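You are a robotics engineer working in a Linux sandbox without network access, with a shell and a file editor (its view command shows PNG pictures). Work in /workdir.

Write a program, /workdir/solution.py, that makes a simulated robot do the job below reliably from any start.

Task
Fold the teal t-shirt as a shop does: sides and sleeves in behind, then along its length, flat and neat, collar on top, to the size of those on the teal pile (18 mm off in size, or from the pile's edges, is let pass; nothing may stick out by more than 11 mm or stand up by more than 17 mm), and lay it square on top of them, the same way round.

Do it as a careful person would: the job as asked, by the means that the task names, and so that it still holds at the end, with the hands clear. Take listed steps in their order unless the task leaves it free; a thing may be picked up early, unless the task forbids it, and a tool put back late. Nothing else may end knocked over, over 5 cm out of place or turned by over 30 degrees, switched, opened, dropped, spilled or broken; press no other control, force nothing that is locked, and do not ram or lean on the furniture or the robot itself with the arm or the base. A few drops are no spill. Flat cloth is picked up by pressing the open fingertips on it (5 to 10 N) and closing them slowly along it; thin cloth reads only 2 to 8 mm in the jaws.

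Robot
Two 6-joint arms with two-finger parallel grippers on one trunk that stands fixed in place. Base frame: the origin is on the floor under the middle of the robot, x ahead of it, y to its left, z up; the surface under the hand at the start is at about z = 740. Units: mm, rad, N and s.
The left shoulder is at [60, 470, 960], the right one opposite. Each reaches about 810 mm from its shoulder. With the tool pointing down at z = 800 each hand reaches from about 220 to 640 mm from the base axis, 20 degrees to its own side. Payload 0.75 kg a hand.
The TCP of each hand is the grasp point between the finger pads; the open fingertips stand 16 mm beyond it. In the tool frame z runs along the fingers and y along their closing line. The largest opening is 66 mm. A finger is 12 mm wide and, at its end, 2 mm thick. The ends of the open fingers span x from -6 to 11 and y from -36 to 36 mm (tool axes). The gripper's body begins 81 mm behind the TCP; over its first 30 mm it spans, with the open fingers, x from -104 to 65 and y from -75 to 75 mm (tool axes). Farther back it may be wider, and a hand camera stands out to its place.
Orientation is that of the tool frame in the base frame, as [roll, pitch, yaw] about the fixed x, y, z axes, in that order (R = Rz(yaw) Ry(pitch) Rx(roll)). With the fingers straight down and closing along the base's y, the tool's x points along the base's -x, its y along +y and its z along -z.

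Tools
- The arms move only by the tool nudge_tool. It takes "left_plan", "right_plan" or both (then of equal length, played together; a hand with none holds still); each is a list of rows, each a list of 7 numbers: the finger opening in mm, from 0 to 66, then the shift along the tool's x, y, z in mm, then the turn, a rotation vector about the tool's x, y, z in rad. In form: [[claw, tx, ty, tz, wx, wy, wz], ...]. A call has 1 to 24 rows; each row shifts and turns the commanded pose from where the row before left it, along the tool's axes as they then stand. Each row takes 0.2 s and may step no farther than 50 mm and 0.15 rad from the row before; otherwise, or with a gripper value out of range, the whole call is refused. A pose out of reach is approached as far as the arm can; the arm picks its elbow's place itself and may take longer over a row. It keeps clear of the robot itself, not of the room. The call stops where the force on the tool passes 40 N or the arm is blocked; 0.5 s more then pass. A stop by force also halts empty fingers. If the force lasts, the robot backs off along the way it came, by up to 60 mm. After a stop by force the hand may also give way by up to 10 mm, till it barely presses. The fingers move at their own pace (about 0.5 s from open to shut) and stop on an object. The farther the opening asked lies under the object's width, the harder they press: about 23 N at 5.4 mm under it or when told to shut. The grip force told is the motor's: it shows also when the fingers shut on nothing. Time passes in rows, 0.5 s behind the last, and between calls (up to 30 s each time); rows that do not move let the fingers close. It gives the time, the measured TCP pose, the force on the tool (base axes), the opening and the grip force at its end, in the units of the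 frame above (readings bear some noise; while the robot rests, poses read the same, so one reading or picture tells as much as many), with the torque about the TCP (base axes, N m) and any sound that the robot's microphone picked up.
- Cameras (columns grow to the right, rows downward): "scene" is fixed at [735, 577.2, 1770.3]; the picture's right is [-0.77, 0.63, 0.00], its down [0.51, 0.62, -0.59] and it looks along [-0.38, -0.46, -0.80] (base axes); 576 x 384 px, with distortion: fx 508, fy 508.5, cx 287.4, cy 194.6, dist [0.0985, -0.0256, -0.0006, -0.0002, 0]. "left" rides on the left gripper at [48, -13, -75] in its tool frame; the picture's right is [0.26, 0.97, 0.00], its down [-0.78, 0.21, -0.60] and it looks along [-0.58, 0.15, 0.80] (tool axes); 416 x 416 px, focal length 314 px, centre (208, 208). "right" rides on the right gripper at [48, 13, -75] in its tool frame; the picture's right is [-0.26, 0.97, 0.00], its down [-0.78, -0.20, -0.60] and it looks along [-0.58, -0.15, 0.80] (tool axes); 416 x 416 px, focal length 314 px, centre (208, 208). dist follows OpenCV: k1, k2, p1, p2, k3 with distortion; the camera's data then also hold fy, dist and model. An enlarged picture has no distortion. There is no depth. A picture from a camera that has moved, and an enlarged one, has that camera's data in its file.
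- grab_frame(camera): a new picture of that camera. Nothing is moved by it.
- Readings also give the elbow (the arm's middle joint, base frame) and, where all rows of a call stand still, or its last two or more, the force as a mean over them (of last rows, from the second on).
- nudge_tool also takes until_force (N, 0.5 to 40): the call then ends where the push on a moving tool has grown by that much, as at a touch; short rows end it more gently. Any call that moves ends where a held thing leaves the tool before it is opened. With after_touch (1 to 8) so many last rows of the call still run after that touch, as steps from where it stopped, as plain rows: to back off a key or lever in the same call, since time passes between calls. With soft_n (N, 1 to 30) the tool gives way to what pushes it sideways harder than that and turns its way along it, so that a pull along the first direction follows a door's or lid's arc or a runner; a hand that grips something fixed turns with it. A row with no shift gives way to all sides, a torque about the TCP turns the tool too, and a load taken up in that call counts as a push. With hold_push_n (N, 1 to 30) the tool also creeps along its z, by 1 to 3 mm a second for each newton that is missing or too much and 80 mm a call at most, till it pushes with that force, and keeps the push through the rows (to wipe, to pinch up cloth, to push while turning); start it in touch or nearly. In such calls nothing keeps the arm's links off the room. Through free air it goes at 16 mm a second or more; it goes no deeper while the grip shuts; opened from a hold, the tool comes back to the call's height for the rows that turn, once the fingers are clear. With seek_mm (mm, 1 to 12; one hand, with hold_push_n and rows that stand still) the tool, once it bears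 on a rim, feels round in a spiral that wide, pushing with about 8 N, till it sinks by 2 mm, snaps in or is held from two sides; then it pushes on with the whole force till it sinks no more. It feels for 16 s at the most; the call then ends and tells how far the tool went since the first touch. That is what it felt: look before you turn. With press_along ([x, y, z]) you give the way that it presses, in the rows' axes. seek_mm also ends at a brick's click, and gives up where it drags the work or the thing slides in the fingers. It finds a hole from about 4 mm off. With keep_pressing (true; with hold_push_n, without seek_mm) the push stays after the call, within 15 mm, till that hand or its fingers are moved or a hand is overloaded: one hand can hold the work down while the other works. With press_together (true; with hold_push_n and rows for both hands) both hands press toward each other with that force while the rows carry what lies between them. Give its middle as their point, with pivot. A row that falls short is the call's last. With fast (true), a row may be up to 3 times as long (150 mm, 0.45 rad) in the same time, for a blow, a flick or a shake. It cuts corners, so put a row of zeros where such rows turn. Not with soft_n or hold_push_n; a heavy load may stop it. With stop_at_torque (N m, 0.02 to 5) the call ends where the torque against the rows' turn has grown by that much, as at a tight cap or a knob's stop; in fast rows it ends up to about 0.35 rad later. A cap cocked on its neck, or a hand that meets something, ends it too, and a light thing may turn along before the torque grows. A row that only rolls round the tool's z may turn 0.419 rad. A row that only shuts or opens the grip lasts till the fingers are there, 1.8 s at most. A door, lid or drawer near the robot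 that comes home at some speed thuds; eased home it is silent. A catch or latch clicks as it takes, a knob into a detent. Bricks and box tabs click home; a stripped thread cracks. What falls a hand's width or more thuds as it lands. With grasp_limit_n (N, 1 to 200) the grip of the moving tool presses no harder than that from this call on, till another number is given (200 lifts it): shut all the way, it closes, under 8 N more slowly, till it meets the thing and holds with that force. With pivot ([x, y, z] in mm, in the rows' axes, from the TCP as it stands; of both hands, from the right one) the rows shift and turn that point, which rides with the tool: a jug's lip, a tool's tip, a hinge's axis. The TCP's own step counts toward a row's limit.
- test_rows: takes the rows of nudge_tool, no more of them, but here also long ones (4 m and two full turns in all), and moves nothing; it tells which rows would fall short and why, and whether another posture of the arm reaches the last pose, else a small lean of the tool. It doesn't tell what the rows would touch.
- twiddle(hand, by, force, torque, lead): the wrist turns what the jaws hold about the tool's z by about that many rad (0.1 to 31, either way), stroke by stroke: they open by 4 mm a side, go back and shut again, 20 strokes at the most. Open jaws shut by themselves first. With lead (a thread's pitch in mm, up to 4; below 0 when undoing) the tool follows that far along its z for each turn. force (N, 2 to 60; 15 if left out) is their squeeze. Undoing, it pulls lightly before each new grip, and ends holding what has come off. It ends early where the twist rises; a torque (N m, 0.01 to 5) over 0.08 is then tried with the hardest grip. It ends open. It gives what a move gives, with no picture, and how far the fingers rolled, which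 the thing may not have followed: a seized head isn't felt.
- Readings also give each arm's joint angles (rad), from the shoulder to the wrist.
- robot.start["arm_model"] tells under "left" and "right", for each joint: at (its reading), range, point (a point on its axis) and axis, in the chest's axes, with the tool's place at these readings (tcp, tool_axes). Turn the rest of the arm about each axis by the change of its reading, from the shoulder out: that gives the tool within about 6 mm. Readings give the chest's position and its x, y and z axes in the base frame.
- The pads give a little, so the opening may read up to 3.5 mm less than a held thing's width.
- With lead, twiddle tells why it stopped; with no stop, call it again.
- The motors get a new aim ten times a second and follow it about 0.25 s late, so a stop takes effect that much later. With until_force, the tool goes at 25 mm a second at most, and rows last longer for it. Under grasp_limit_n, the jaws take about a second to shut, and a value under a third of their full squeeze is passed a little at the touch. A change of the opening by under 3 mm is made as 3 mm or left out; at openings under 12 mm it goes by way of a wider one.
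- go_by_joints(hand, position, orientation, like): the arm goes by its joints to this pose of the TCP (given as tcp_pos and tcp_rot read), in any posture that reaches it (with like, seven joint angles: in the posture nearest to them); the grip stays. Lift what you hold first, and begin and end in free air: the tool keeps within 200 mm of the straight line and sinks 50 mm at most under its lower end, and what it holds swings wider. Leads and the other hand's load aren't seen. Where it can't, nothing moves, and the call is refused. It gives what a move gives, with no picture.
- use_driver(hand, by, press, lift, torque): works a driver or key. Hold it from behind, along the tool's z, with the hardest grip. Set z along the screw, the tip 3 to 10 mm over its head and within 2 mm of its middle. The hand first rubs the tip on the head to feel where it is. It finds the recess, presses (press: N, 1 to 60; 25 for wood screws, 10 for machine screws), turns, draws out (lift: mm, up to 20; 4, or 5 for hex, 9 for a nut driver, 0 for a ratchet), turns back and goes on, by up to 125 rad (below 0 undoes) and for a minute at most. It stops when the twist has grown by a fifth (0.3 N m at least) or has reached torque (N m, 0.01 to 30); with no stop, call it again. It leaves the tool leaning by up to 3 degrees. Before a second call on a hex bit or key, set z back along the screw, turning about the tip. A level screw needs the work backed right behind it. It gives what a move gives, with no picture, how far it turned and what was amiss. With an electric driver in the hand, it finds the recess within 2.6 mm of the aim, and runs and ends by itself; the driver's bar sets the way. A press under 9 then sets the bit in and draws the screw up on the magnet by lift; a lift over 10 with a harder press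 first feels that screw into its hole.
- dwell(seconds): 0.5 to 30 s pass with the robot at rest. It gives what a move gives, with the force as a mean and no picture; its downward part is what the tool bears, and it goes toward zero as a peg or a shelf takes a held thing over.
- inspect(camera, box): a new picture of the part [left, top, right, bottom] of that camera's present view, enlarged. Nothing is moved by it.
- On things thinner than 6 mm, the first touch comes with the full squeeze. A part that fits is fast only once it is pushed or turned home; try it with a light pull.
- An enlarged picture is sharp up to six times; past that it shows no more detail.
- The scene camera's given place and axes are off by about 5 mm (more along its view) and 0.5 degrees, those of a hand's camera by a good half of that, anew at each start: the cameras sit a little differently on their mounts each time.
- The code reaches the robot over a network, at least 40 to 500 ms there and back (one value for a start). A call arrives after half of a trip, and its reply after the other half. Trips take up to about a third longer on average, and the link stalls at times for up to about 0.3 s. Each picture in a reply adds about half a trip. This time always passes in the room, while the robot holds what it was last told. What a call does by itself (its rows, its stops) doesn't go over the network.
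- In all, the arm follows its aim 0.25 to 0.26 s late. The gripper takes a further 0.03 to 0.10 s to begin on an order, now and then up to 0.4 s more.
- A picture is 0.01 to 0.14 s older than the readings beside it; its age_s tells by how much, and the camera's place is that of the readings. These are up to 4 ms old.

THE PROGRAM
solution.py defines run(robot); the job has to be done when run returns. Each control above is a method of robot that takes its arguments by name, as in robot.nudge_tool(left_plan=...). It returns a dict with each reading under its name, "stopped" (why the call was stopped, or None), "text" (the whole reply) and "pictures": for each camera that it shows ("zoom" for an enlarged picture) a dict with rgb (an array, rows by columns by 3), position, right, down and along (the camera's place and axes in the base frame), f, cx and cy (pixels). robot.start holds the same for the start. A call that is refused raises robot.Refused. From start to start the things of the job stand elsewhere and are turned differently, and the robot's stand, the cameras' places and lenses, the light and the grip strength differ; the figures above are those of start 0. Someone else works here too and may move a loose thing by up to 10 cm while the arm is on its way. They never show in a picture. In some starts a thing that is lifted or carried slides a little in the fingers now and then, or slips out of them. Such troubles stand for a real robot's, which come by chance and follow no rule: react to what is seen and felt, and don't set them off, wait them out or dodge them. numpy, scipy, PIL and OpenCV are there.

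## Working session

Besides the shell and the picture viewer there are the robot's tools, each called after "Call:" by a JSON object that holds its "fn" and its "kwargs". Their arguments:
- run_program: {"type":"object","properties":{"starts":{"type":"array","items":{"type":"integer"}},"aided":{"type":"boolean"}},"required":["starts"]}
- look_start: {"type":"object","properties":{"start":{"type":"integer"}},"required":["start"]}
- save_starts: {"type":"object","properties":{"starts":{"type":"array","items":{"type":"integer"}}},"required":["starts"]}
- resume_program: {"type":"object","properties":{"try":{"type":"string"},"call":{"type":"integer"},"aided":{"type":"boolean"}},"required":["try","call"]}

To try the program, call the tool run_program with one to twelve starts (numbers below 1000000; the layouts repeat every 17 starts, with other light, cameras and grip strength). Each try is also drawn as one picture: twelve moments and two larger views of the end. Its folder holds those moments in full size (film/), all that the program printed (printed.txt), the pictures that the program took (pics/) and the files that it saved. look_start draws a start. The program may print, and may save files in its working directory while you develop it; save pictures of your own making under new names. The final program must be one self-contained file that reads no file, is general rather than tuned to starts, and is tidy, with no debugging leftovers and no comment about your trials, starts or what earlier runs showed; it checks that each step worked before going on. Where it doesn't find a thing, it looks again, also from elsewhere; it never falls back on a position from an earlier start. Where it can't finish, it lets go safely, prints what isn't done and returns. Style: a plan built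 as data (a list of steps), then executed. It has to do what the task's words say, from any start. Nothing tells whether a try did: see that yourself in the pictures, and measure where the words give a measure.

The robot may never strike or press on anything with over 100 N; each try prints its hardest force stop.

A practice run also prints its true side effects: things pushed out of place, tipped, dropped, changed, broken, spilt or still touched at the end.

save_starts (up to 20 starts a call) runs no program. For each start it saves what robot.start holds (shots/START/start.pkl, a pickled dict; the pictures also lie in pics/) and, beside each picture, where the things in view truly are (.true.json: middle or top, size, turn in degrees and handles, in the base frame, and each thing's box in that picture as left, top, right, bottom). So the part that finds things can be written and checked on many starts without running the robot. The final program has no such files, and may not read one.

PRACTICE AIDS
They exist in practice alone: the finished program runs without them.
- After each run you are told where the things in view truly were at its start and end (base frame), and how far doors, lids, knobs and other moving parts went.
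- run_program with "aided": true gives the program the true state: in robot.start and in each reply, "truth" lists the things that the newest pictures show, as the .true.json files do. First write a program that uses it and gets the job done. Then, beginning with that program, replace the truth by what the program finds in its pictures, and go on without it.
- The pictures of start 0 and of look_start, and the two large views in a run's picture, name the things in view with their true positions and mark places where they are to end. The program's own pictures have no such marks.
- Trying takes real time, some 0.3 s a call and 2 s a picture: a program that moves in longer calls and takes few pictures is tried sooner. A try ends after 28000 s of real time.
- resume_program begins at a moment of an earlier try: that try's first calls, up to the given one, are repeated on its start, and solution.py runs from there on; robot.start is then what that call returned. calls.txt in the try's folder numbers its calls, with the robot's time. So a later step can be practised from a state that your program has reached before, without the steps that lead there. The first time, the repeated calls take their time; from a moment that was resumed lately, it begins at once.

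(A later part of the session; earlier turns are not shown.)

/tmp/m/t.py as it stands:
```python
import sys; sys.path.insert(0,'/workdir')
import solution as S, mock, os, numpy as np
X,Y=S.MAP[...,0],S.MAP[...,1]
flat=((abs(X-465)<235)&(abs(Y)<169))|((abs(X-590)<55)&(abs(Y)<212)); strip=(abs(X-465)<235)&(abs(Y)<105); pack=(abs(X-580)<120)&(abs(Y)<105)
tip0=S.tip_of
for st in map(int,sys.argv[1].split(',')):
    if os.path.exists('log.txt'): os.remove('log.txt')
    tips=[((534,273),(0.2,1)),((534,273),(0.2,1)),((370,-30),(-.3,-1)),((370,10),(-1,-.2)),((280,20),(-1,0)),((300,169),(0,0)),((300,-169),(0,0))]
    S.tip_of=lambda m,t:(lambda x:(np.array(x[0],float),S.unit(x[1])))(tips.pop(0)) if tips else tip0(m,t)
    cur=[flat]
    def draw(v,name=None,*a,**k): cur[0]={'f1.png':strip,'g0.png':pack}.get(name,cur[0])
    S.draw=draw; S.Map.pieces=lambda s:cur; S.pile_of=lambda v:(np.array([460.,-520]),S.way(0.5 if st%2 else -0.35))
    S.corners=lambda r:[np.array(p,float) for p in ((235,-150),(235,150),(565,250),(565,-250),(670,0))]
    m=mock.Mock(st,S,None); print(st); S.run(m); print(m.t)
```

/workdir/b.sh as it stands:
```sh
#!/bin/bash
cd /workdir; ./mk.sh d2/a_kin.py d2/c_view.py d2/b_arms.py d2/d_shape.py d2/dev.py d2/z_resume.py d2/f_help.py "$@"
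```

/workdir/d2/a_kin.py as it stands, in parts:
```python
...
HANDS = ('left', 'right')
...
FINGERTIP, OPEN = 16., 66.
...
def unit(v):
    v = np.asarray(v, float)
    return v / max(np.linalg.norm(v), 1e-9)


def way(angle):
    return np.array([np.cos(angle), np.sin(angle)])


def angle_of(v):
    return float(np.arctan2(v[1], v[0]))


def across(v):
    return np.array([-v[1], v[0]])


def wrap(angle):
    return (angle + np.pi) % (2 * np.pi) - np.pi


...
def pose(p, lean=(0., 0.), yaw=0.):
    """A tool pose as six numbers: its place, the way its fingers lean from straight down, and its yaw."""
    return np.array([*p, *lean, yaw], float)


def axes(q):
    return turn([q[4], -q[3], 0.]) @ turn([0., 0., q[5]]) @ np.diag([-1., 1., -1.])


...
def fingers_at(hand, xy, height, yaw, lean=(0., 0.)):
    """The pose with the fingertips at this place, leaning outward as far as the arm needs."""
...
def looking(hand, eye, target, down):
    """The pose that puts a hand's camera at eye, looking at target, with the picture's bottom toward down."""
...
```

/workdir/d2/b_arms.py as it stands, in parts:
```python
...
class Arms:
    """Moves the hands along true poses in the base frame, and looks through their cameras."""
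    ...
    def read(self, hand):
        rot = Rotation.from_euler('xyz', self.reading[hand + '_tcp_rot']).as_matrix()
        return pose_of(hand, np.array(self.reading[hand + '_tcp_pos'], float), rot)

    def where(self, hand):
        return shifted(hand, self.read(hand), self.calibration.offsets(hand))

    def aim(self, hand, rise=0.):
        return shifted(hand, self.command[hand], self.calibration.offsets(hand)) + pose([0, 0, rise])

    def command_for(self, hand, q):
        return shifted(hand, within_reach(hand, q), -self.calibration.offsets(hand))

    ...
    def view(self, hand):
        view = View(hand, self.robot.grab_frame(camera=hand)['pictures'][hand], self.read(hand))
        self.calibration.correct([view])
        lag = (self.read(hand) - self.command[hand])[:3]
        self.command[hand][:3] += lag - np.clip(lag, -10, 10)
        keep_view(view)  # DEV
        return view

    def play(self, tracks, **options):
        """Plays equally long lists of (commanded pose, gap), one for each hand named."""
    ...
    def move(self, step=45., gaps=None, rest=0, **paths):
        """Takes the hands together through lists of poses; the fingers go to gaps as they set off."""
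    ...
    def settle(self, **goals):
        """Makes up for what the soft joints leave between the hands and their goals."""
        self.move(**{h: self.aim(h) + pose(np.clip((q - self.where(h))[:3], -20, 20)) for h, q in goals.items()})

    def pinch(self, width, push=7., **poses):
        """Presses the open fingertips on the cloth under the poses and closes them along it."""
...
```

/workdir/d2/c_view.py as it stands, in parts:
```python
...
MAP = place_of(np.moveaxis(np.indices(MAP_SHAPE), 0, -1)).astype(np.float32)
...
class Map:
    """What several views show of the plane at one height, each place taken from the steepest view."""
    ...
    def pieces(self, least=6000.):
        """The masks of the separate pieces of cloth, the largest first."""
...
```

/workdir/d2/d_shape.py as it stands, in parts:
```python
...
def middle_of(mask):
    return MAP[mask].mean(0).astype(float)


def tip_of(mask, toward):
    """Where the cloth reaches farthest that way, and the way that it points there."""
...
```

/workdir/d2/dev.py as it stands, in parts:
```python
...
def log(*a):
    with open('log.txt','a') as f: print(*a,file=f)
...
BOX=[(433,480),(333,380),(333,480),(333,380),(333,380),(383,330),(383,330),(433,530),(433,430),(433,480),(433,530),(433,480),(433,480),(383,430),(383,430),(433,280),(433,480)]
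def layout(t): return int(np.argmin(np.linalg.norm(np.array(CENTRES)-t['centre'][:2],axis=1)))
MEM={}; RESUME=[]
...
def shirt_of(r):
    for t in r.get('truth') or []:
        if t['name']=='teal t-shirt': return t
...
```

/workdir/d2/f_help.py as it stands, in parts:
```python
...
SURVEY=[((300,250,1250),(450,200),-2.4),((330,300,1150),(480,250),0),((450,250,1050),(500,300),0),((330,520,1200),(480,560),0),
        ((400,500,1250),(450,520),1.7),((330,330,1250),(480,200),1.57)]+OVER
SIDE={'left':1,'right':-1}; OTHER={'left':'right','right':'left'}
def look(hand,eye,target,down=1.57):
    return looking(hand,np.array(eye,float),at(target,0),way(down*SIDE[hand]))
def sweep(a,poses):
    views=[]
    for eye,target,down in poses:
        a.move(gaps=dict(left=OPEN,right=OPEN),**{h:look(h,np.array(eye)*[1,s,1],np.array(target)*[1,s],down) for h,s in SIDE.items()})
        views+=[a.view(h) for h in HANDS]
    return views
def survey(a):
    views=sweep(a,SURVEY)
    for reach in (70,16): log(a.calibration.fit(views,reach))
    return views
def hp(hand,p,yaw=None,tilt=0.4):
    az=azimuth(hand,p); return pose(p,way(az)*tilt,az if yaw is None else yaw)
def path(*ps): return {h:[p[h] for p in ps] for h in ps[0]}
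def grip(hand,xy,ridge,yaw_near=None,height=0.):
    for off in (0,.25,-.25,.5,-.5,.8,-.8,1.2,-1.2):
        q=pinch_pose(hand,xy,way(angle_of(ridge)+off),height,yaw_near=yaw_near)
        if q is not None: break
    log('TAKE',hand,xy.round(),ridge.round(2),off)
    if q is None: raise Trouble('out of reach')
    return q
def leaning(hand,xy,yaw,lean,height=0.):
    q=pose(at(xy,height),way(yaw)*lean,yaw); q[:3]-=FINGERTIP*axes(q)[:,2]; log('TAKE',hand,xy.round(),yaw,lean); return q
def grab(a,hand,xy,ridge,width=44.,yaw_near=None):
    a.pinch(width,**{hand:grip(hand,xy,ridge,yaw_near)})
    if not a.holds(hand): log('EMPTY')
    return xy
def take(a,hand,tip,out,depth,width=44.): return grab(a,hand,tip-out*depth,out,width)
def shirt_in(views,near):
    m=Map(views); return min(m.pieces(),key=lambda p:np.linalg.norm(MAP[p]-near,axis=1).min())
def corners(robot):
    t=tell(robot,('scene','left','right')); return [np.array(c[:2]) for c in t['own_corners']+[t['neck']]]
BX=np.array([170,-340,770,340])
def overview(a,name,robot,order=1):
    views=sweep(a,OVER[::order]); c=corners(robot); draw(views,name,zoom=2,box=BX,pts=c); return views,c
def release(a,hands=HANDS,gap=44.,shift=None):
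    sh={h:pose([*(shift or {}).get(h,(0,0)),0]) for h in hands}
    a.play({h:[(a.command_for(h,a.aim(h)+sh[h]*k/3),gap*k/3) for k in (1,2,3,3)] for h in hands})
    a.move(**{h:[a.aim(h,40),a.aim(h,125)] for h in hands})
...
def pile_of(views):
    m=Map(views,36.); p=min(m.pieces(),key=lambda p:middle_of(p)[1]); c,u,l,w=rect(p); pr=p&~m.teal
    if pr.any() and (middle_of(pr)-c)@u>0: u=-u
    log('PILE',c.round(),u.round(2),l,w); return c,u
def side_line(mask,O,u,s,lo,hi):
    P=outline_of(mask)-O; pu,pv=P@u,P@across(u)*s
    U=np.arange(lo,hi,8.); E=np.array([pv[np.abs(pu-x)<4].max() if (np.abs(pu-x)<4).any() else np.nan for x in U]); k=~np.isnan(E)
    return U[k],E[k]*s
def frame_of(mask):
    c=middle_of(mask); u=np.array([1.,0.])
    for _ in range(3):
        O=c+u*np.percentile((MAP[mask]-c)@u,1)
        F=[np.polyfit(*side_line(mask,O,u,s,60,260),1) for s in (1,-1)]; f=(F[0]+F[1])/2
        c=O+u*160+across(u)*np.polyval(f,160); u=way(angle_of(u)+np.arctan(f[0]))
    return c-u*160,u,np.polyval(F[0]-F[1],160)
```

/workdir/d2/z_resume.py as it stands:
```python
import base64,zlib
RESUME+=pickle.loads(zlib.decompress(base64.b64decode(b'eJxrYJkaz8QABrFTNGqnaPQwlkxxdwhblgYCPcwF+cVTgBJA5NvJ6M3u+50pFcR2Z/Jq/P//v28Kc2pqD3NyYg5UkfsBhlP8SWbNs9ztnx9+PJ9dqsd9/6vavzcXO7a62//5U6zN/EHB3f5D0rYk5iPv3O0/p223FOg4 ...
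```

View /tmp/a.png

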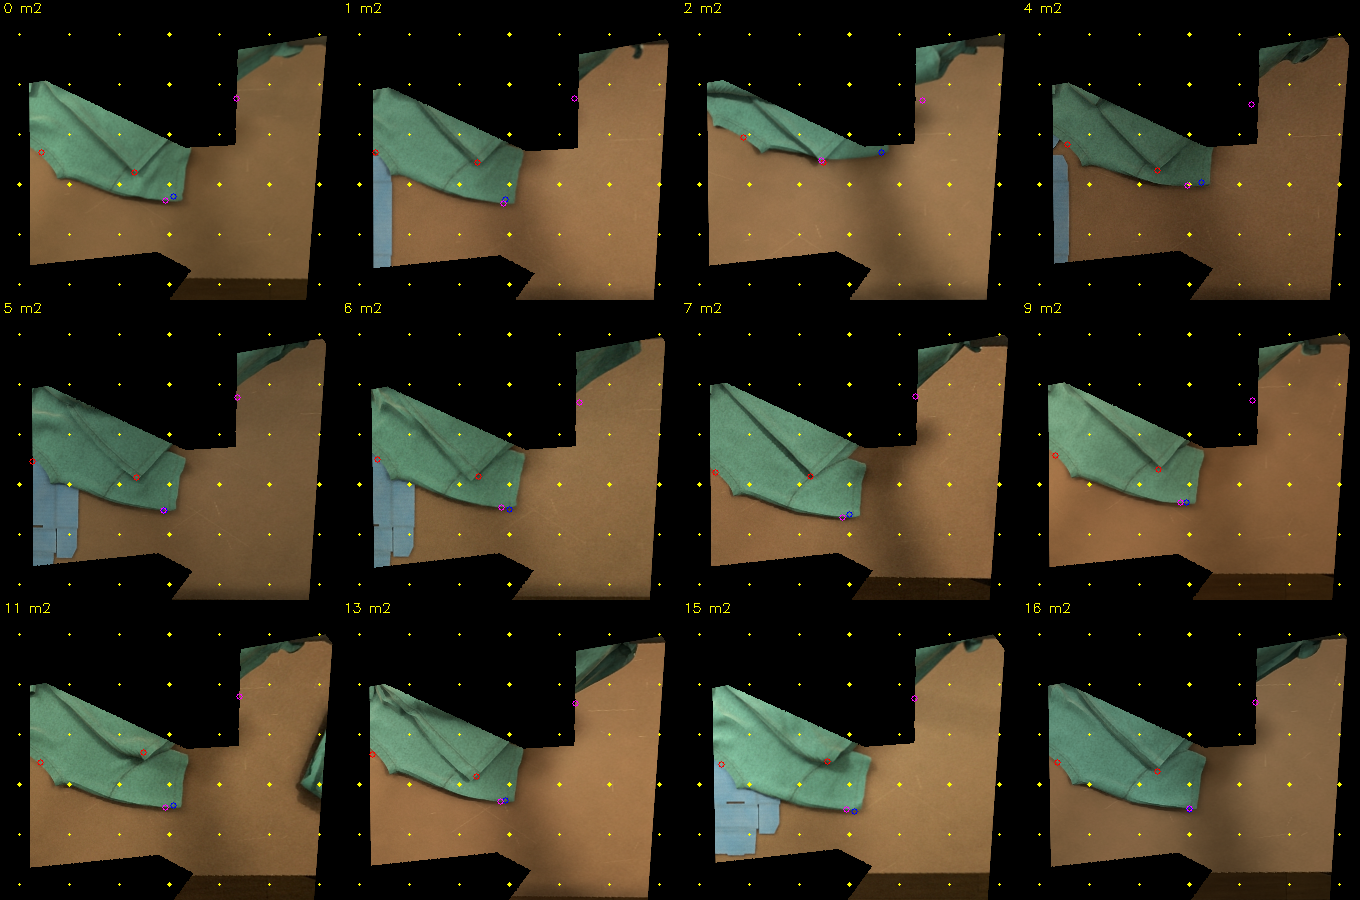

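```bash
cd /workdir; python3 - <<'E'
s=open('d2/f_help.py').read()
i=s.index('def frame_of')
s=s[:i]+'''def frame_of(mask):
    c=middle_of(mask); u=np.array([1.,0.])
    for _ in range(3):
        O=c+u*np.percentile((MAP[mask]-c)@u,99)
        F=[np.polyfit(*side_line(mask,O,u,s,-260,-60),1) for s in (1,-1)]; f=(F[0]+F[1])/2
        c=O-u*160+across(u)*np.polyval(f,-160); u=way(angle_of(u)+np.arctan(f[0]))
    return c+u*160,u,np.polyval(F[0]-F[1],-160)
'''
open('d2/f_help.py','w').write(s)
E
cat > d2/e10.py <<'E'
def spread(a,robot,V):
    views=survey(a); draw(views,'m0.png'); MEM['pile']=pile_of(views[1::2])
    if V['push']:
        pc,pu=MEM['pile']; d=-across(pu); at_=lambda t,h:fingers_at('right',pc+d*t,h,angle_of(pu))
        a.move(gaps=dict(right=0.),right=[at_(-150,150),at_(-150,12)]); q=at_(-85,12); c=a.command['right']; g=a.command_for('right',q)
        try: a.play({'right':[(c+(g-c)*k/8,0.) for k in range(1,9)]},until_force=18)
        except Trouble as e: print(e)
        a.move(gaps=dict(right=0.),right=[at_(-150,14),at_(-150,200)]); MEM['pile']=pile_of(sweep(a,SURVEY[3:5])[1::2])
    heap=max(Map(views[-6:]).pieces(),key=lambda p:middle_of(p)[1]); tip,out=tip_of(heap,way(1.57))
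    a.move(left=look('left',[tip[0]-60,tip[1]+50,1020],tip),right=look('right',[380,-330,1100],[420,-100]))
    v=a.view('left'); tip,out=tip_of(shirt_in([v],tip),way(1.57))
    take(a,'left',tip,out,20)
    a.move(left=[a.aim('left',150)+pose([-20,-40,0]),hp('left',[350,-50,1200]),hp('left',[320,-110,1355])])
    a.move(left=[hp('left',[320,-110,1300]),hp('left',[340,60,1235]),hp('left',[380,220,1110]),hp('left',[400,390,960])],step=45,
           right=[a.aim('right')]*2+[look('right',[380,-250,1080],[400,-60]),look('right',[360,-130,1080],[380,-30])])
    v=a.view('right'); c=corners(robot); tip,out=tip_of(shirt_in([v],np.array([390,100])),way(-1.57)); draw([v],'m1.png',pts=c+[tip],box=BX)
    take(a,'right',tip,out,24)
    w=245; cy=115
    two=lambda x,z:dict(left=hp('left',[x,cy+w,z]),right=hp('right',[x,cy-w,z]))
    a.move(**path(dict(left=hp('left',[380,350,1080]),right=a.aim('right',150)),two(330,1190),two(280,1160),two(290,1110),two(420,1040),two(590,870)))
    a.move(gaps={'right':OPEN},right=[a.aim('right'),a.aim('right'),a.aim('right',100)+pose([-30,0,0]),look('right',[350,-110,1130],[380,10])])
    v=a.view('right'); c=corners(robot); tip,out=tip_of(shirt_in([v],np.array([450,50])),way(np.pi+0.35)); draw([v],'m2.png',pts=c+[tip],box=BX)
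    take(a,'right',tip,out,20)
    w=V['sleeves']/2; y0=V['y0']
    def both(x,h,w,tilt=0.3,yaw=1.57): return {k:fingers_at(k,np.array([x,y0+s*w]),h,-s*yaw,np.array([0,-s*tilt])) for k,s in SIDE.items()}
    a.move(**path(dict(left=hp('left',[500,280,1020],-0.9),right=a.aim('right',230)+pose([0,-80,0])),both(380,470,w-20),both(250,460,w)))
    a.move(**path(both(250,400,w),both(400,290,w),both(560,120,w),both(625,25,w)))
    release(a); views,c=overview(a,'m4.png',robot,-1)
    m=shirt_in(views,np.array([450,0])); tips={k:tip_of(m,unit([-1,s]))[0] for k,s in SIDE.items()}
    log('HEM',tips,np.linalg.norm(tips['left']-tips['right']))
    line=unit(tips['left']-tips['right']); inward=-across(line)
    qs={k:grip(k,tips[k]+inward*V['hd']-s*line*14,line,-s*1.57) for k,s in SIDE.items()}
    if V['both']: a.pinch(V['hw'],**qs)
    else: [a.pinch(V['hw'],**{k:q}) for k,q in qs.items()]
    w=V['hem']/2; xe=V['xe']; e=lambda t:195+(xe-455-195)*t
    a.move(**path(both(340,170,w-4),both(380,380,w),both(320,485,w),both(205,480,w)),rest=3)
    a.move(**path(both(200,455,w),both(e(.1)+70,420,w),both(e(.25)+155,370,w),both(e(.4)+235,310,w),both(e(.55)+312,240,w),both(e(.7)+376,165,w),both(e(.85)+424,90,w),both(e(.95)+448,35,w)))
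    a.move(step=25,**both(xe,12,w))
    release(a,gap=V['hw']+6,shift={k:(V['hw']/2,0) for k in HANDS})
    return overview(a,'m5.png',robot,-1)[0]
def flip(a,jobs,out,gap=30.,low=16.):
    """jobs: hand -> (end xy, height, end lean, end yaw)"""
    start={h:a.where(h) for h in jobs}; paths={h:[] for h in jobs}
    for h,(end,height,lean,yaw) in jobs.items():
        q=start[h]; p=(q[:3]+FINGERTIP*axes(q)[:,2])[:2]; yaw=q[5] if yaw is None else yaw
        for t in np.linspace(0,1,8)[1:]:
            k=(1-np.cos(np.pi*t))/2
            paths[h].append(fingers_at(h,p+(end-p)*k,height*np.sin(np.pi*t)+6+(low-6)*t,q[5]+(yaw-q[5])*k,q[3:5]*(1-k)+lean*k))
    a.move(step=35,**paths); a.settle(**{h:p[-1] for h,p in paths.items()})
    release(a,tuple(jobs),gap=gap,shift={h:-out*gap/2 for h in jobs})
def fold(a,robot,V,views):
    m=shirt_in(views,np.array([450,0])); O,u,W0=frame_of(m); W=V['W']; log('FRAME',O,u,W0)
    for n,(k,s) in enumerate(SIDE.items()):
        o=OTHER[k]
        if n:
            m=shirt_in(views,np.array([450,0])); f=np.polyfit(*side_line(m,O,u,s,-260,-60),1); c=O-u*160+across(u)*(np.polyval(f,-160)-s*W0/2); u=way(angle_of(u)+np.arctan(f[0])); O=c+u*160
        v=s*across(u); xy=lambda x,y:O+x*u+y*v; ang=angle_of(u)
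        U,E=side_line(m,O,u,s,-420,-310); E=E*s; us=U[E>E.max()-10].mean(); es=E.max()-3
        H=tip_of(m,unit(v+u))[0]
        (ch,wh),(cs,ws)=V['hemgrip'][n],V['sleevegrip'][n]; log('SIDE',us,es,H,ch,wh,cs,ws)
        def sleeve():
            grab(a,k,xy(us,es-cs),u,ws,ang); vm=es-cs-ws/2
            flip(a,{k:(xy(us,W+7-vm),0.8*(vm-W/2),v*V['lean'],None)},v)
        def hem(H):
            uh,eh=(H-O)@u,(H-O)@v; vm=W0/2-ch-wh/2
            grab(a,k,xy(uh-V['hu'],eh-ch),u,wh,ang); flip(a,{k:(xy(uh-V['hu'],W+7-vm),34.,np.zeros(2),ang-s*0.25)},v,low=20.)
        def peek():
            a.move(gaps={k:OPEN},**{k:look(k,[470,s*220,1200],[540,s*110])}); w=a.view(k); draw([w],f'f{n}a.png',zoom=2,box=BX); return w
        a.move(**{o:look(o,[350,-s*330,1150],[400,0])})
        if V['hemfirst']: hem(H); peek(); sleeve()
        else: sleeve(); w=peek(); hem(tip_of(shirt_in([w],H),unit(v+u))[0])
        views,c=overview(a,f'f{n}.png',robot,-1)
    return views
def length(a,robot,V,views):
    m=shirt_in(views,np.array([450,0])); O,u,W=frame_of(m); v=across(u); Ln=-np.percentile((MAP[m]-O)@u,0.5)+3; log('STRIP',O,u,W,Ln)
    chest=V['chest']; jobs={}; ang=angle_of(u); kind,d,w=V['shoulder']
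    for k,s in SIDE.items():
        e=np.clip(np.median(side_line(m,O,u,s,-Ln+35,-Ln+75)[1]*s)-V['inset'],70,105)
        P=MAP[m]-O; end=np.percentile((P@u)[np.abs(P@v*s-e)<8],1); yaw=ang-s*{'v':np.pi/2,'u':0,'d':np.pi/4}[kind]
        p=O+u*(end+d)+v*s*e; log('SHOULDER',k,e,end)
        a.pinch(w,**{k:leaning(k,p,yaw,{'v':0.45,'u':0.,'d':0.3}[kind])})
        a.move(**{k:fingers_at(k,p,6,yaw,-v*s*0.55)})
        far=2*(chest-Ln)-(end+d)-16-{'v':0.5,'u':0.2,'d':0.35}[kind]*w; jobs[k]=(O+u*far+v*s*(e-2),0.44*(far-end-d),-v*s*0.45,None)
    flip(a,jobs,-u,low=V['low'])
    return overview(a,'g0.png',robot,-1)[0],O,u
def trail(points,heading,arm):
    out=[]
    for p,q in zip(points,points[1:]):
        n=1+int(np.linalg.norm(q-p)/25)
        for k in range(1,n+1):
            heading+=np.sin(angle_of(q-p)-heading)*np.linalg.norm(q-p)/n/arm; out.append((p+(q-p)*k/n,heading))
    return out
def carry(a,robot,V,views,O,u):
    m=shirt_in(views,np.array([550,0])); v=across(u); P=MAP[m]-O; lo,hi=np.percentile(P@u,[0.5,99.5]); near=P[P@u<lo+60]@v; r,l=np.percentile(near,[1,99]); mid=(r+l)/2; log('PACKET',lo,hi,r,l)
    xy=lambda x,y:O+x*u+y*v; ang=angle_of(u); pc,pu=MEM['pile']; pv=across(pu); pa=angle_of(pu); C,H=V['carry']; on=lambda x,y:pc+x*pu+y*pv
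    a.move(left=looking('left',np.array([300,250,1060.]),[480,-250,760],way(2.05)))
    R=lambda p,h,yaw:fingers_at('right',p,h,yaw)
    def snap(name): cv2.imwrite(name,a.view('left').rgb[...,::-1])
    if C=='hang':
        p=xy(lo+12,mid); grab(a,'right',p,v,48.,1.57); y0=a.aim('right')[5]
        a.move(step=35,right=[R(p+u*40,100,y0),R(p+u*130,290,y0)]); snap('h0.png'); y1=y0+pa-ang
        a.move(step=40,right=[R(on(160,0),325,y1)]); a.move(step=30,right=[R(on(137,0),270,y1),R(on(-10,0),170,y1),R(on(-97,0),62,y1)]); d=-pu
    else:
        if C=='side':
            p=xy((lo+hi)/2,r+12); grab(a,'right',p,u,44.,0.); h0=ang-np.pi/2; h1=pa-np.pi/2; arm=143+46; goal=on(0,-107+30); entry=[on(0,107+60)]
        else:
            tip,_=tip_of(m,unit(-u-v)); d=unit(-u-0.88*v); p=tip-d*16; grab(a,'right',p,across(d),44.,-0.8); h0=angle_of(d); h1=h0+pa-ang; arm=195
            goal=on(-122,-107)-way(h1)*42; entry=[on(50,107+30)] if C=='direct' else [on(175,107+95),on(150,107+10)]
        y0=a.aim('right')[5]
        def plan(t): return trail([p,*entry,(entry[-1]+goal)/2+across(unit(goal-entry[-1]))*t,goal],h0,arm)
        t=min(np.arange(-110,111,5),key=lambda t:abs(wrap(plan(t)[-1][1]-h1))); pl=plan(t); log('PLAN',t,wrap(pl[-1][1]-h1))
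        outside=lambda g:np.linalg.norm(np.maximum(np.abs([(g-pc)@pu,(g-pc)@pv])-[122,107],0))
        qs=[R(g,max(12,H-max(outside(g)-25,0)*0.6),y0+hd-h0) for g,hd in pl]; k=next(i for i,(g,_) in enumerate(pl) if outside(g)==0)
        a.move(step=30,right=qs[:k+1]); snap('h0.png'); k2=(k+len(qs))//2; a.move(step=30,right=qs[k+1:k2]); snap('h1.png')
        qs[-1]=R(goal,56,qs[-1][5]); a.move(step=30,right=qs[k2:]); a.settle(right=qs[-1]); d=way(h1)
    release(a,('right',),shift=dict(right=d*18))
    a.move(gaps=dict(right=OPEN),right=look('right',[pc[0],pc[1]-60,1290],pc+[0,20])); w=a.view('right'); corners(robot); draw([w],'g1.png',50.,zoom=2,box=np.array([*(pc-230),*(pc+230)]))
def run(robot):
    a=Arms(robot); t=shirt_of(robot.start); L=layout(t); MEM['L']=L
    order=[0,1,3,4,5,6,7,9,11,13,15,16]; n=order.index(L); G=[(7,28.),(13,26.),(19,30.)]
    V=dict(y0={7:15,11:25,5:-25,6:-25,15:-40}.get(L,0),xe=675 if BOX[L][0]>400 else 660,sleeves=450,hem=(298,308)[n%2],hw=(30.,36.)[n//6],hd=(16,22)[n//2%2],W=(205,195)[n//3%2],both=n%3!=0,
           hemgrip=(G[n//2%3],G[(n//2+1)%3]),sleevegrip=((14,36.),(22,36.))[::1 if n<6 else -1],lean=(0.5,0.)[n//4%2],hemfirst=n%4==3,hu=(18,45)[n%3==1],push=n in (1,9),
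           shoulder=(('v',12,30.),('u',10,32.),('d',14,32.),('v',20,36.))[n%4],inset=(18,24)[n//6],low=(24.,40.)[n//4%2],chest=236,
           carry=(('direct',60),('wide',60),('direct',85),('side',62),('wide',85),('hang',0),('direct',60),('wide',60),('side',120),('direct',60),('wide',60),('direct',110))[n])
    log('layout',L,V)
    try: carry(a,robot,V,*length(a,robot,V,fold(a,robot,V,spread(a,robot,V))))
    except Trouble as e: print('trouble',e)
E
./b.sh d2/e10.py; cd /tmp/m; python3 - <<'E'
s=open('t.py').read()
s=s.replace("flat=((abs(X-465)<235)&(abs(Y)<169))|((abs(X-590)<55)&(abs(Y)<212)); strip=(abs(X-465)<235)&(abs(Y)<105); pack=(abs(X-580)<120)&(abs(Y)<105)","flat=((abs(X-458)<235)&(abs(Y)<169))|((abs(X-335)<55)&(abs(Y)<212)); strip=(abs(X-458)<235)&(abs(Y)<105); pack=(abs(X-575)<120)&(abs(Y)<105)")
s=s.replace("((280,20),(-1,0)),","")
open('t.py','w').write(s)
E
python3 t.py 0,1,3,4,5,6,7,9,11,13,15,16 2>&1 | cut -c1-170 | awk '/UNREACH|JUMP/{c++; if(c%3!=1) next} {print}' | head -90
```

```text
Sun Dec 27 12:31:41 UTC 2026
0
  JUMP t 203.3 left [240.    94.36 759.64   0.    -0.55  -1.57] [-1.02  0.48  2.14 -1.07  0.26  1.56] [-0.98  0.48  2.2  -1.6   0.29  2.12]
250.20000000000013
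1
  JUMP t 207.4 left [238.    94.36 759.64  -0.    -0.55  -0.  ] [-1.02  0.48  2.13 -1.02  0.26 -0.07] [-0.99  0.48  2.2  -1.62  0.29  0.56]
250.40000000000006
3
  JUMP t 192.5 left [240.33  91.85 753.96   0.11  -0.38  -0.79] [-1.14  0.5   2.09  0.09  0.22 -0.44] [-1.09  0.49  2.13 -0.53  0.16  0.21]
  JUMP t 200.8 right [241.16 -93.11 756.8    0.05   0.47   0.79] [ 1.09  0.49  2.13  0.53  0.16 -0.21] [ 1.03  0.48  2.16  1.24  0.2  -0.94]
238.10000000000014
4
251.2000000000002
5
  JUMP t 193.2 left [240.    94.36 759.64  -0.    -0.55  -1.57] [-1.02  0.48  2.14 -1.07  0.26  1.56] [-0.98  0.48  2.2  -1.6   0.29  2.12]
240.1000000000002
6
  JUMP t 190.7 left [238.    94.36 759.64  -0.    -0.55   0.  ] [-1.02  0.48  2.13 -1.02  0.26 -0.07] [-0.99  0.48  2.2  -1.62  0.29  0.56]
241.3000000000001
7
  JUMP t 200.4 left [240.33  85.85 753.96   0.11  -0.38  -0.79] [-1.15  0.51  2.07  0.1   0.23 -0.45] [-1.1   0.49  2.11 -0.48  0.17  0.15]
  JUMP t 208.7 right [241.16 -87.11 756.8    0.05   0.47   0.79] [ 1.1   0.49  2.11  0.48  0.17 -0.15] [ 1.04  0.49  2.14  1.19  0.2  -0.88]
245.80000000000018
9
240.1000000000001
11
  JUMP t 194.8 left [240.    88.36 759.64  -0.    -0.55  -1.57] [-1.02  0.49  2.12 -1.03  0.27  1.52] [-0.99  0.49  2.18 -1.57  0.29  2.08]
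244.70000000000016
13
  JUMP t 217.1 left [238.    88.36 759.64  -0.    -0.55   0.  ] [-1.03  0.49  2.11 -0.98  0.27 -0.11] [-1.    0.49  2.18 -1.59  0.29  0.52]
260.50000000000006
15
  JUMP t 193.1 left [240.33  85.85 753.96   0.11  -0.38  -0.79] [-1.15  0.51  2.07  0.1   0.23 -0.45] [-1.1   0.49  2.11 -0.48  0.17  0.15]
  JUMP t 201.4 right [241.16 -87.11 756.8    0.05   0.47   0.79] [ 1.1   0.49  2.11  0.48  0.17 -0.15] [ 1.04  0.49  2.14  1.19  0.2  -0.88]
238.10000000000014
16
242.50000000000017
```

```bash
cd /workdir; python3 - <<'E'
import cv2,numpy as np
ims=[cv2.resize(cv2.imread(f'shots/{s}/pics/000_scene.png'),None,fx=1.3,fy=1.3,interpolation=cv2.INTER_CUBIC) for s in (0,1)]
cv2.imwrite('/tmp/a.png',np.hstack(ims))
E
ls shots/0/pics
```

```text
000_left.json
000_left.png
000_left.true.json
000_right.json
000_right.png
000_right.true.json
000_scene.json
000_scene.png
000_scene.true.json
```

View /tmp/a.png

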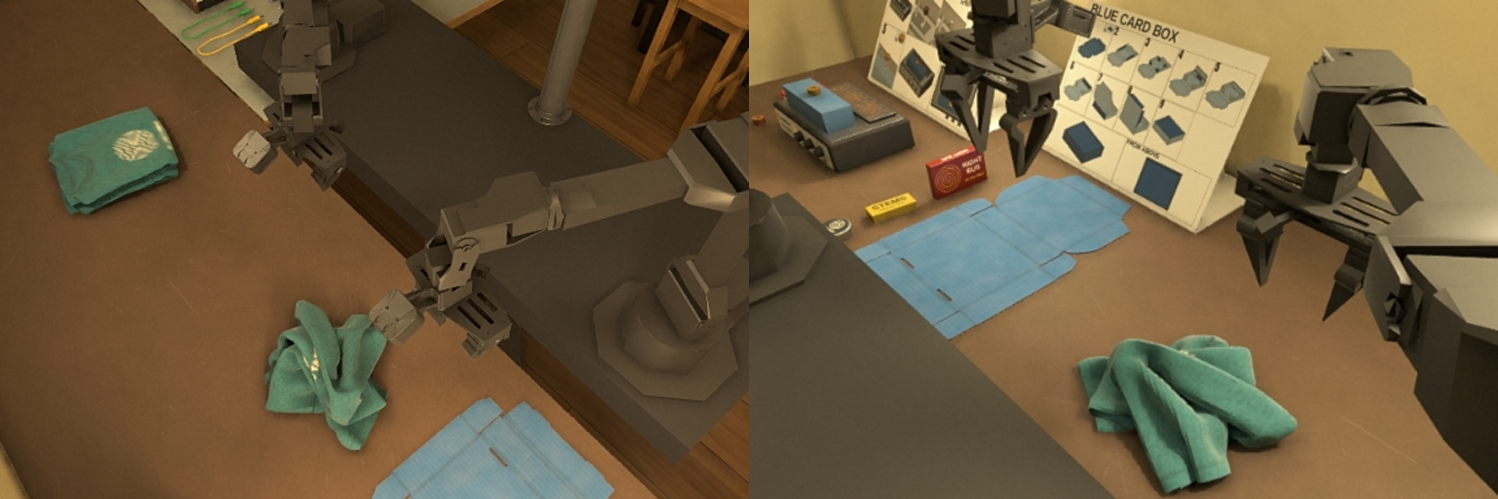

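```bash
cd /workdir; sed -i "s/{'v':0.45,'u':0.,'d':0.3}/{'v':0.3,'u':0.,'d':0.15}/; s/fingers_at(k,p,6,yaw,-v\*s\*0.55)/fingers_at(k,p,8,yaw,-v*s*0.3)/; s/else 660,/else 666,/" d2/e10.py; ./b.sh d2/e10.py; cd /tmp/m; python3 t.py 0,1,3,4,5,6,7,9,11,13,15,16 2>&1 | cut -c1-170 | head -40; python3 t.py 0 >/dev/null; grep -n "PLAN\|TAKE\|SHOULDER" log.txt | tail -12; tail -32 log.txt | cut -c1-220 | head -16
```

```text
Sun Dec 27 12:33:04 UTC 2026
0
250.20000000000013
1
249.6000000000001
3
237.30000000000013
4
251.2000000000002
5
240.3000000000002
6
240.50000000000014
7
245.00000000000017
9
240.1000000000001
11
244.70000000000016
13
259.7000000000001
15
237.30000000000013
16
242.50000000000017
63:TAKE left [316. 155.] [0. 1.] 0
64:TAKE right [ 316. -155.] [0. 1.] 0
87:TAKE left [328. 193.] [1. 0.] 0
97:TAKE left [673. 160.] [1. 0.] 0
113:TAKE right [ 328. -185.] [1. 0.] 0
123:TAKE right [ 673. -154.] [1. 0.] 0
138:SHOULDER left 86.0 -460.0
139:TAKE left [240.  86.] -1.5707963267948966 0.3
145:SHOULDER right 86.0 -460.0
146:TAKE right [240. -86.] 1.5707963267948966 0.3
164:TAKE right [469. -92.] [ 0.66 -0.75] 0
168:PLAN 110 0.3092646199510094
 t 209.7   | r [240. -91. 830.] [0.   0.3  1.57] err [ 0. -0. -0.] F [0, 0, 0] gap 30.0
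 t 210.8   | r [240. -91. 771.] [0.   0.3  1.57] err [ 0. -0. -0.] F [0, 0, 0] gap 30.0
 t 212.7   | r [240. -91. 758.] [0.   0.3  1.57] err [ 0. -0. -0.] F [0, 0, 0] gap 2.7
   pinch miss [-0. -0.  3.  0. -0. -0.] 
 t 213.6   | r [240. -91. 763.] [-0.    0.3   1.57] err [ 0. -0.  0.] F [0, 0, 0] gap 2.7
 t 218.5   | l [643.  94. 776.] [ 0.3  -0.65 -1.57] err [ 0. -0.  0.] F [0, 0, 0] gap 2.7 | r [643. -94. 776.] [0.3  0.65 1.57] err [ 0. -0.  0.] F [0, 0, 0] gap 2.7
 t 219.4   | l [643.  94. 776.] [ 0.3  -0.65 -1.57] err [ 0. -0.  0.] F [0, 0, 0] gap 2.7 | r [643. -94. 776.] [0.3  0.65 1.57] err [ 0. -0.  0.] F [0, 0, 0] gap 2.7
 t 220.9   | l [658.  94. 776.] [ 0.39 -0.7  -1.57] err [ 0. -0.  0.] F [0, 0, 0] gap 30.0 | r [658. -94. 776.] [0.39 0.7  1.57] err [ 0. -0.  0.] F [0, 0, 0] gap 30.0
 t 222.2   | l [658.  94. 901.] [ 0.39 -0.7  -1.57] err [ 0. -0.  0.] F [0, 0, 0] gap 30.0 | r [658. -94. 901.] [0.39 0.7  1.57] err [ 0. -0.  0.] F [0, 0, 0] gap 30.0
 t 227.5   | l [ 477.  191. 1148.] [ 0.23 -0.87  1.16] err [-0.  0.  0.] F [0, 0, 0] gap 66.0 | r [ 477. -191. 1148.] [ 0.23  0.87 -1.17] err [ 0. -0.  0.] F [0, 0, 0] gap 66.0
  view 37 left
  view 38 right
 t 229.0   | l [ 340.  191. 1173.] [-0.   -0.86  1.31] err [-0.  0.  0.] F [0, 0, 0] gap 66.0 | r [ 340. -191. 1173.] [ 0.    0.86 -1.31] err [ 0. -0.  0.] F [0, 0, 0] gap 66.0
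  view 39 left
  view 40 right
PACKET -232.0 6.0 -102.0 102.0
```

Call:
{"fn": "run_program", "kwargs": {"starts": [0,1,3,4,5,6,7,9,11,13,15,16], "aided": true}}

```text
start 0: the program ran to its end; ended at 304 s after 150 calls; force stops 0; side effects: merch pile was pushed out of place; picture: runs/013_start0/film.png
truly, at the start (base frame, mm): teal t-shirt middle [481.0, 137.0, 766.0], its own corners (two of the hem, then the upper outer ends) [[422.0, 136.0, 746.0], [464.0, 170.0, 742.0], [478.0, 102.0, 741.0], [534.0, 273.0, 747.0]], the middle of its top edge [533.0, 158.0, 742.0], 20% lying open; blue card box right side middle [433.0, 361.0, 741.0], turned to 0.0 degrees (shut 90.0, open 0.0); blue card box right front ear middle [331.0, 361.0, 741.0], turned to -0.0 degrees (shut 90.0, open 0.0); blue card box right back ear middle [532.0, 361.0, 741.0], turned to 0.0 degrees (shut 90.0, open 0.0); blue card box middle [433.0, 480.0, 741.0], turned -90.0 degrees; blue card box front wall middle [334.0, 480.0, 741.0], turned to -0.0 degrees (shut 90.0, open 0.0); blue card box wall top middle [308.0, 480.0, 741.0], turned to -0.0 degrees (shut 90.0, open 0.0); blue card box inner wall middle [283.0, 480.0, 741.0], turned to 0.0 degrees (shut 90.0, open 0.0); blue card box back wall middle [532.0, 480.0, 741.0], turned to -0.0 degrees (shut 90.0, open 0.0); blue card box right lid wing middle [629.0, 371.0, 741.0], turned to 0.0 degrees (shut 90.0, open 0.0); blue card box left side middle [433.0, 599.0, 741.0], turned to 0.0 degrees (shut 90.0, open 0.0); blue card box lid middle [626.0, 480.0, 741.0], turned to 0.0 degrees (shut 90.0, open 0.0); blue card box left front ear middle [331.0, 599.0, 741.0], turned to -0.0 degrees (shut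 90.0, open 0.0); blue card box left back ear middle [532.0, 599.0, 741.0], turned to 0.0 degrees (shut 90.0, open 0.0)
truly, at the end (base frame, mm): teal t-shirt middle [481.0, -460.0, 762.0], its own corners (two of the hem, then the upper outer ends) [[575.0, -377.0, 771.0], [627.0, -596.0, 776.0], [418.0, -603.0, 807.0], [453.0, -374.0, 747.0]], the middle of its top edge [540.0, -457.0, 769.0], 38% lying open; blue card box right front ear middle [331.0, 361.0, 741.0], turned to -0.0 degrees (shut 90.0, open 0.0); blue card box right side middle [433.0, 361.0, 741.0], turned to 0.0 degrees (shut 90.0, open 0.0); blue card box right back ear middle [532.0, 361.0, 741.0], turned to 0.0 degrees (shut 90.0, open 0.0); blue card box front wall middle [334.0, 480.0, 741.0], turned to -0.0 degrees (shut 90.0, open 0.0); blue card box wall top middle [308.0, 480.0, 741.0], turned to -0.0 degrees (shut 90.0, open 0.0); blue card box inner wall middle [283.0, 480.0, 741.0], turned to 0.0 degrees (shut 90.0, open 0.0); blue card box middle [433.0, 480.0, 741.0], turned -90.0 degrees; folded teal t-shirt middle [532.0, -564.0, 750.0], turned -110.0 degrees; folded teal t-shirt middle [433.0, -707.0, 763.0], turned -98.0 degrees
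truly, parts that move: blue card box right side turns from 90 (shut) to 0 (open) degrees: 0 at the start, 0 to 0 on the way, 0 at the end; blue card box right front ear turns from 90 (shut) to 0 (open) degrees: -0 at the start, -0 to -0 on the way, -0 at the end; blue card box right back ear turns from 90 (shut) to 0 (open) degrees: 0 at the start, 0 to 0 on the way, 0 at the end; blue card box front wall turns from 90 (shut) to 0 (open) degrees: -0 at the start, -0 to -0 on the way, -0 at the end; blue card box wall top turns from 90 (shut) to 0 (open) degrees: -0 at the start, -0 to -0 on the way, -0 at the end; blue card box inner wall turns from 90 (shut) to 0 (open) degrees: 0 at the start, 0 to 0 on the way, 0 at the end; blue card box back wall turns from 90 (shut) to 0 (open) degrees: -0 at the start, -0 to -0 on the way, -0 at the end; blue card box right lid wing turns from 90 (shut) to 0 (open) degrees: 0 at the start, 0 to 0 on the way, 0 at the end

start 1: the program ran to its end; ended at 362 s after 154 calls; force stops 0; side effects: none; picture: runs/013_start1/film.png
truly, at the start (base frame, mm): teal t-shirt middle [368.0, -62.0, 766.0], its own corners (two of the hem, then the upper outer ends) [[322.0, -101.0, 746.0], [333.0, -48.0, 742.0], [387.0, -91.0, 741.0], [323.0, 77.0, 747.0]], the middle of its top edge [395.0, -14.0, 742.0], 20% lying open; blue card box right front ear middle [232.0, 261.0, 741.0], turned to -0.0 degrees (shut 90.0, open 0.0); blue card box right side middle [333.0, 261.0, 741.0], turned to 0.0 degrees (shut 90.0, open 0.0); blue card box right back ear middle [432.0, 261.0, 741.0], turned to 0.0 degrees (shut 90.0, open 0.0); blue card box front wall middle [234.0, 380.0, 741.0], turned to -0.0 degrees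 (shut 90.0, open 0.0); folded teal t-shirt middle [460.0, -521.0, 771.0], turned -58.0 degrees; blue card box wall top middle [208.0, 380.0, 741.0], turned to -0.0 degrees (shut 90.0, open 0.0); blue card box middle [333.0, 380.0, 741.0], turned -90.0 degrees; blue card box inner wall middle [183.0, 380.0, 741.0], turned to 0.0 degrees (shut 90.0, open 0.0); folded teal t-shirt middle [466.0, -512.0, 750.0], turned -61.0 degrees; blue card box right lid wing middle [529.0, 271.0, 741.0], turned to 0.0 degrees (shut 90.0, open 0.0)
truly, at the end (base frame, mm): teal t-shirt middle [423.0, -529.0, 773.0], its own corners (two of the hem, then the upper outer ends) [[407.0, -373.0, 767.0], [508.0, -625.0, 768.0], [500.0, -660.0, 769.0], [417.0, -492.0, 766.0]], the middle of its top edge [427.0, -473.0, 781.0], 28% lying open; blue card box right side middle [333.0, 261.0, 741.0], turned to 0.0 degrees (shut 90.0, open 0.0); blue card box right front ear middle [232.0, 261.0, 741.0], turned to -0.0 degrees (shut 90.0, open 0.0); blue card box right back ear middle [432.0, 261.0, 741.0], turned to 0.0 degrees (shut 90.0, open 0.0); blue card box middle [333.0, 380.0, 741.0], turned -90.0 degrees; blue card box right lid wing middle [529.0, 271.0, 741.0], turned to 0.0 degrees (shut 90.0, open 0.0); blue card box front wall middle [234.0, 380.0, 741.0], turned to -0.0 degrees (shut 90.0, open 0.0); blue card box back wall middle [433.0, 380.0, 741.0], turned to -0.0 degrees (shut 90.0, open 0.0); blue card box lid middle [527.0, 380.0, 741.0], turned to 0.0 degrees (shut 90.0, open 0.0); blue card box left side middle [333.0, 499.0, 741.0], turned to -0.0 degrees (shut 90.0, open 0.0); blue card box left front ear middle [232.0, 499.0, 741.0], turned to -0.0 degrees (shut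 90.0, open 0.0); blue card box left back ear middle [432.0, 499.0, 741.0], turned to 0.0 degrees (shut 90.0, open 0.0); folded teal t-shirt middle [457.0, -553.0, 750.0], turned -62.0 degrees; blue card box lid flap middle [616.0, 380.0, 741.0], turned to 0.0 degrees (shut 90.0, open 0.0)
truly, parts that move: blue card box right front ear turns from 90 (shut) to 0 (open) degrees: -0 at the start, -0 to -0 on the way, -0 at the end; blue card box right side turns from 90 (shut) to 0 (open) degrees: 0 at the start, 0 to 0 on the way, 0 at the end; blue card box right back ear turns from 90 (shut) to 0 (open) degrees: 0 at the start, 0 to 0 on the way, 0 at the end; blue card box front wall turns from 90 (shut) to 0 (open) degrees: -0 at the start, -0 to -0 on the way, -0 at the end; blue card box wall top turns from 90 (shut) to 0 (open) degrees: -0 at the start, -0 to -0 on the way, 0 at the end; blue card box inner wall turns from 90 (shut) to 0 (open) degrees: 0 at the start, 0 to 0 on the way, 0 at the end; blue card box right lid wing turns from 90 (shut) to 0 (open) degrees: 0 at the start, 0 to 0 on the way, 0 at the end; blue card box back wall turns from 90 (shut) to 0 (open) degrees: -0 at the start, -0 to -0 on the way, -0 at the end

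start 3: the program ran to its end; ended at 287 s after 144 calls; force stops 0; side effects: none; picture: runs/013_start3/film.png
truly, at the start (base frame, mm): teal t-shirt middle [353.0, -45.0, 766.0], its own corners (two of the hem, then the upper outer ends) [[293.0, -43.0, 746.0], [337.0, -12.0, 742.0], [348.0, -80.0, 741.0], [413.0, 88.0, 747.0]], the middle of its top edge [405.0, -27.0, 742.0], 20% lying open; blue card box right front ear middle [232.0, 261.0, 741.0], turned to -0.0 degrees (shut 90.0, open 0.0); blue card box right side middle [333.0, 261.0, 741.0], turned to 0.0 degrees (shut 90.0, open 0.0); blue card box right back ear middle [432.0, 261.0, 741.0], turned to 0.0 degrees (shut 90.0, open 0.0); blue card box front wall middle [234.0, 380.0, 741.0], turned to -0.0 degrees (shut 90.0, open 0.0); blue card box wall top middle [208.0, 380.0, 741.0], turned to -0.0 degrees (shut 90.0, open 0.0); blue card box inner wall middle [183.0, 380.0, 741.0], turned to 0.0 degrees (shut 90.0, open 0.0); blue card box middle [333.0, 380.0, 741.0], turned -90.0 degrees
truly, at the end (base frame, mm): teal t-shirt middle [411.0, -566.0, 780.0], its own corners (two of the hem, then the upper outer ends) [[507.0, -451.0, 761.0], [432.0, -701.0, 789.0], [354.0, -579.0, 800.0], [397.0, -463.0, 788.0]], the middle of its top edge [432.0, -575.0, 794.0], 30% lying open; blue card box right side middle [308.0, 253.0, 742.0], turned to -0.0 degrees (shut 90.0, open 0.0); blue card box right back ear middle [406.0, 252.0, 742.0], turned to 0.0 degrees (shut 90.0, open 0.0); blue card box right front ear middle [206.0, 255.0, 742.0], turned to 0.0 degrees (shut 90.0, open 0.0); blue card box middle [310.0, 372.0, 742.0], turned -91.0 degrees; blue card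 box right lid wing middle [504.0, 260.0, 742.0], turned to 0.0 degrees (shut 90.0, open 0.0); blue card box back wall middle [409.0, 371.0, 742.0], turned to -0.0 degrees (shut 90.0, open 0.0); blue card box front wall middle [210.0, 374.0, 741.0], turned to 0.0 degrees (shut 90.0, open 0.0); blue card box lid middle [503.0, 369.0, 741.0], turned to 0.0 degrees (shut 90.0, open 0.0); blue card box left side middle [312.0, 492.0, 742.0], turned to -0.0 degrees (shut 90.0, open 0.0); folded teal t-shirt middle [415.0, -638.0, 771.0], turned -114.0 degrees; blue card box lid flap middle [593.0, 368.0, 741.0], turned to -0.0 degrees (shut 90.0, open 0.0); blue card box left front ear middle [210.0, 493.0, 742.0], turned to 0.0 degrees (shut 90.0, open 0.0); folded teal t-shirt middle [425.0, -634.0, 750.0], turned -117.0 degrees
truly, parts that move: blue card box right front ear turns from 90 (shut) to 0 (open) degrees: -0 at the start, -0 to -0 on the way, 0 at the end; blue card box right side turns from 90 (shut) to 0 (open) degrees: 0 at the start, 0 to 0 on the way, -0 at the end; blue card box right back ear turns from 90 (shut) to 0 (open) degrees: 0 at the start, 0 to 0 on the way, 0 at the end; blue card box front wall turns from 90 (shut) to 0 (open) degrees: -0 at the start, -0 to -0 on the way, 0 at the end; blue card box wall top turns from 90 (shut) to 0 (open) degrees: -0 at the start, -0 to -0 on the way, 0 at the end; blue card box inner wall turns from 90 (shut) to 0 (open) degrees: 0 at the start, 0 to 0 on the way, 0 at the end; blue card box back wall turns from 90 (shut) to 0 (open) degrees: -0 at the start, -0 to -0 on the way, -0 at the end; blue card box right lid wing turns from 90 (shut) to 0 (open) degrees: 0 at the start, 0 to 0 on the way, 0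 at the end

start 4: the program ran to its end; ended at 336 s after 149 calls; force stops 0; side effects: none; picture: runs/013_start4/film.png
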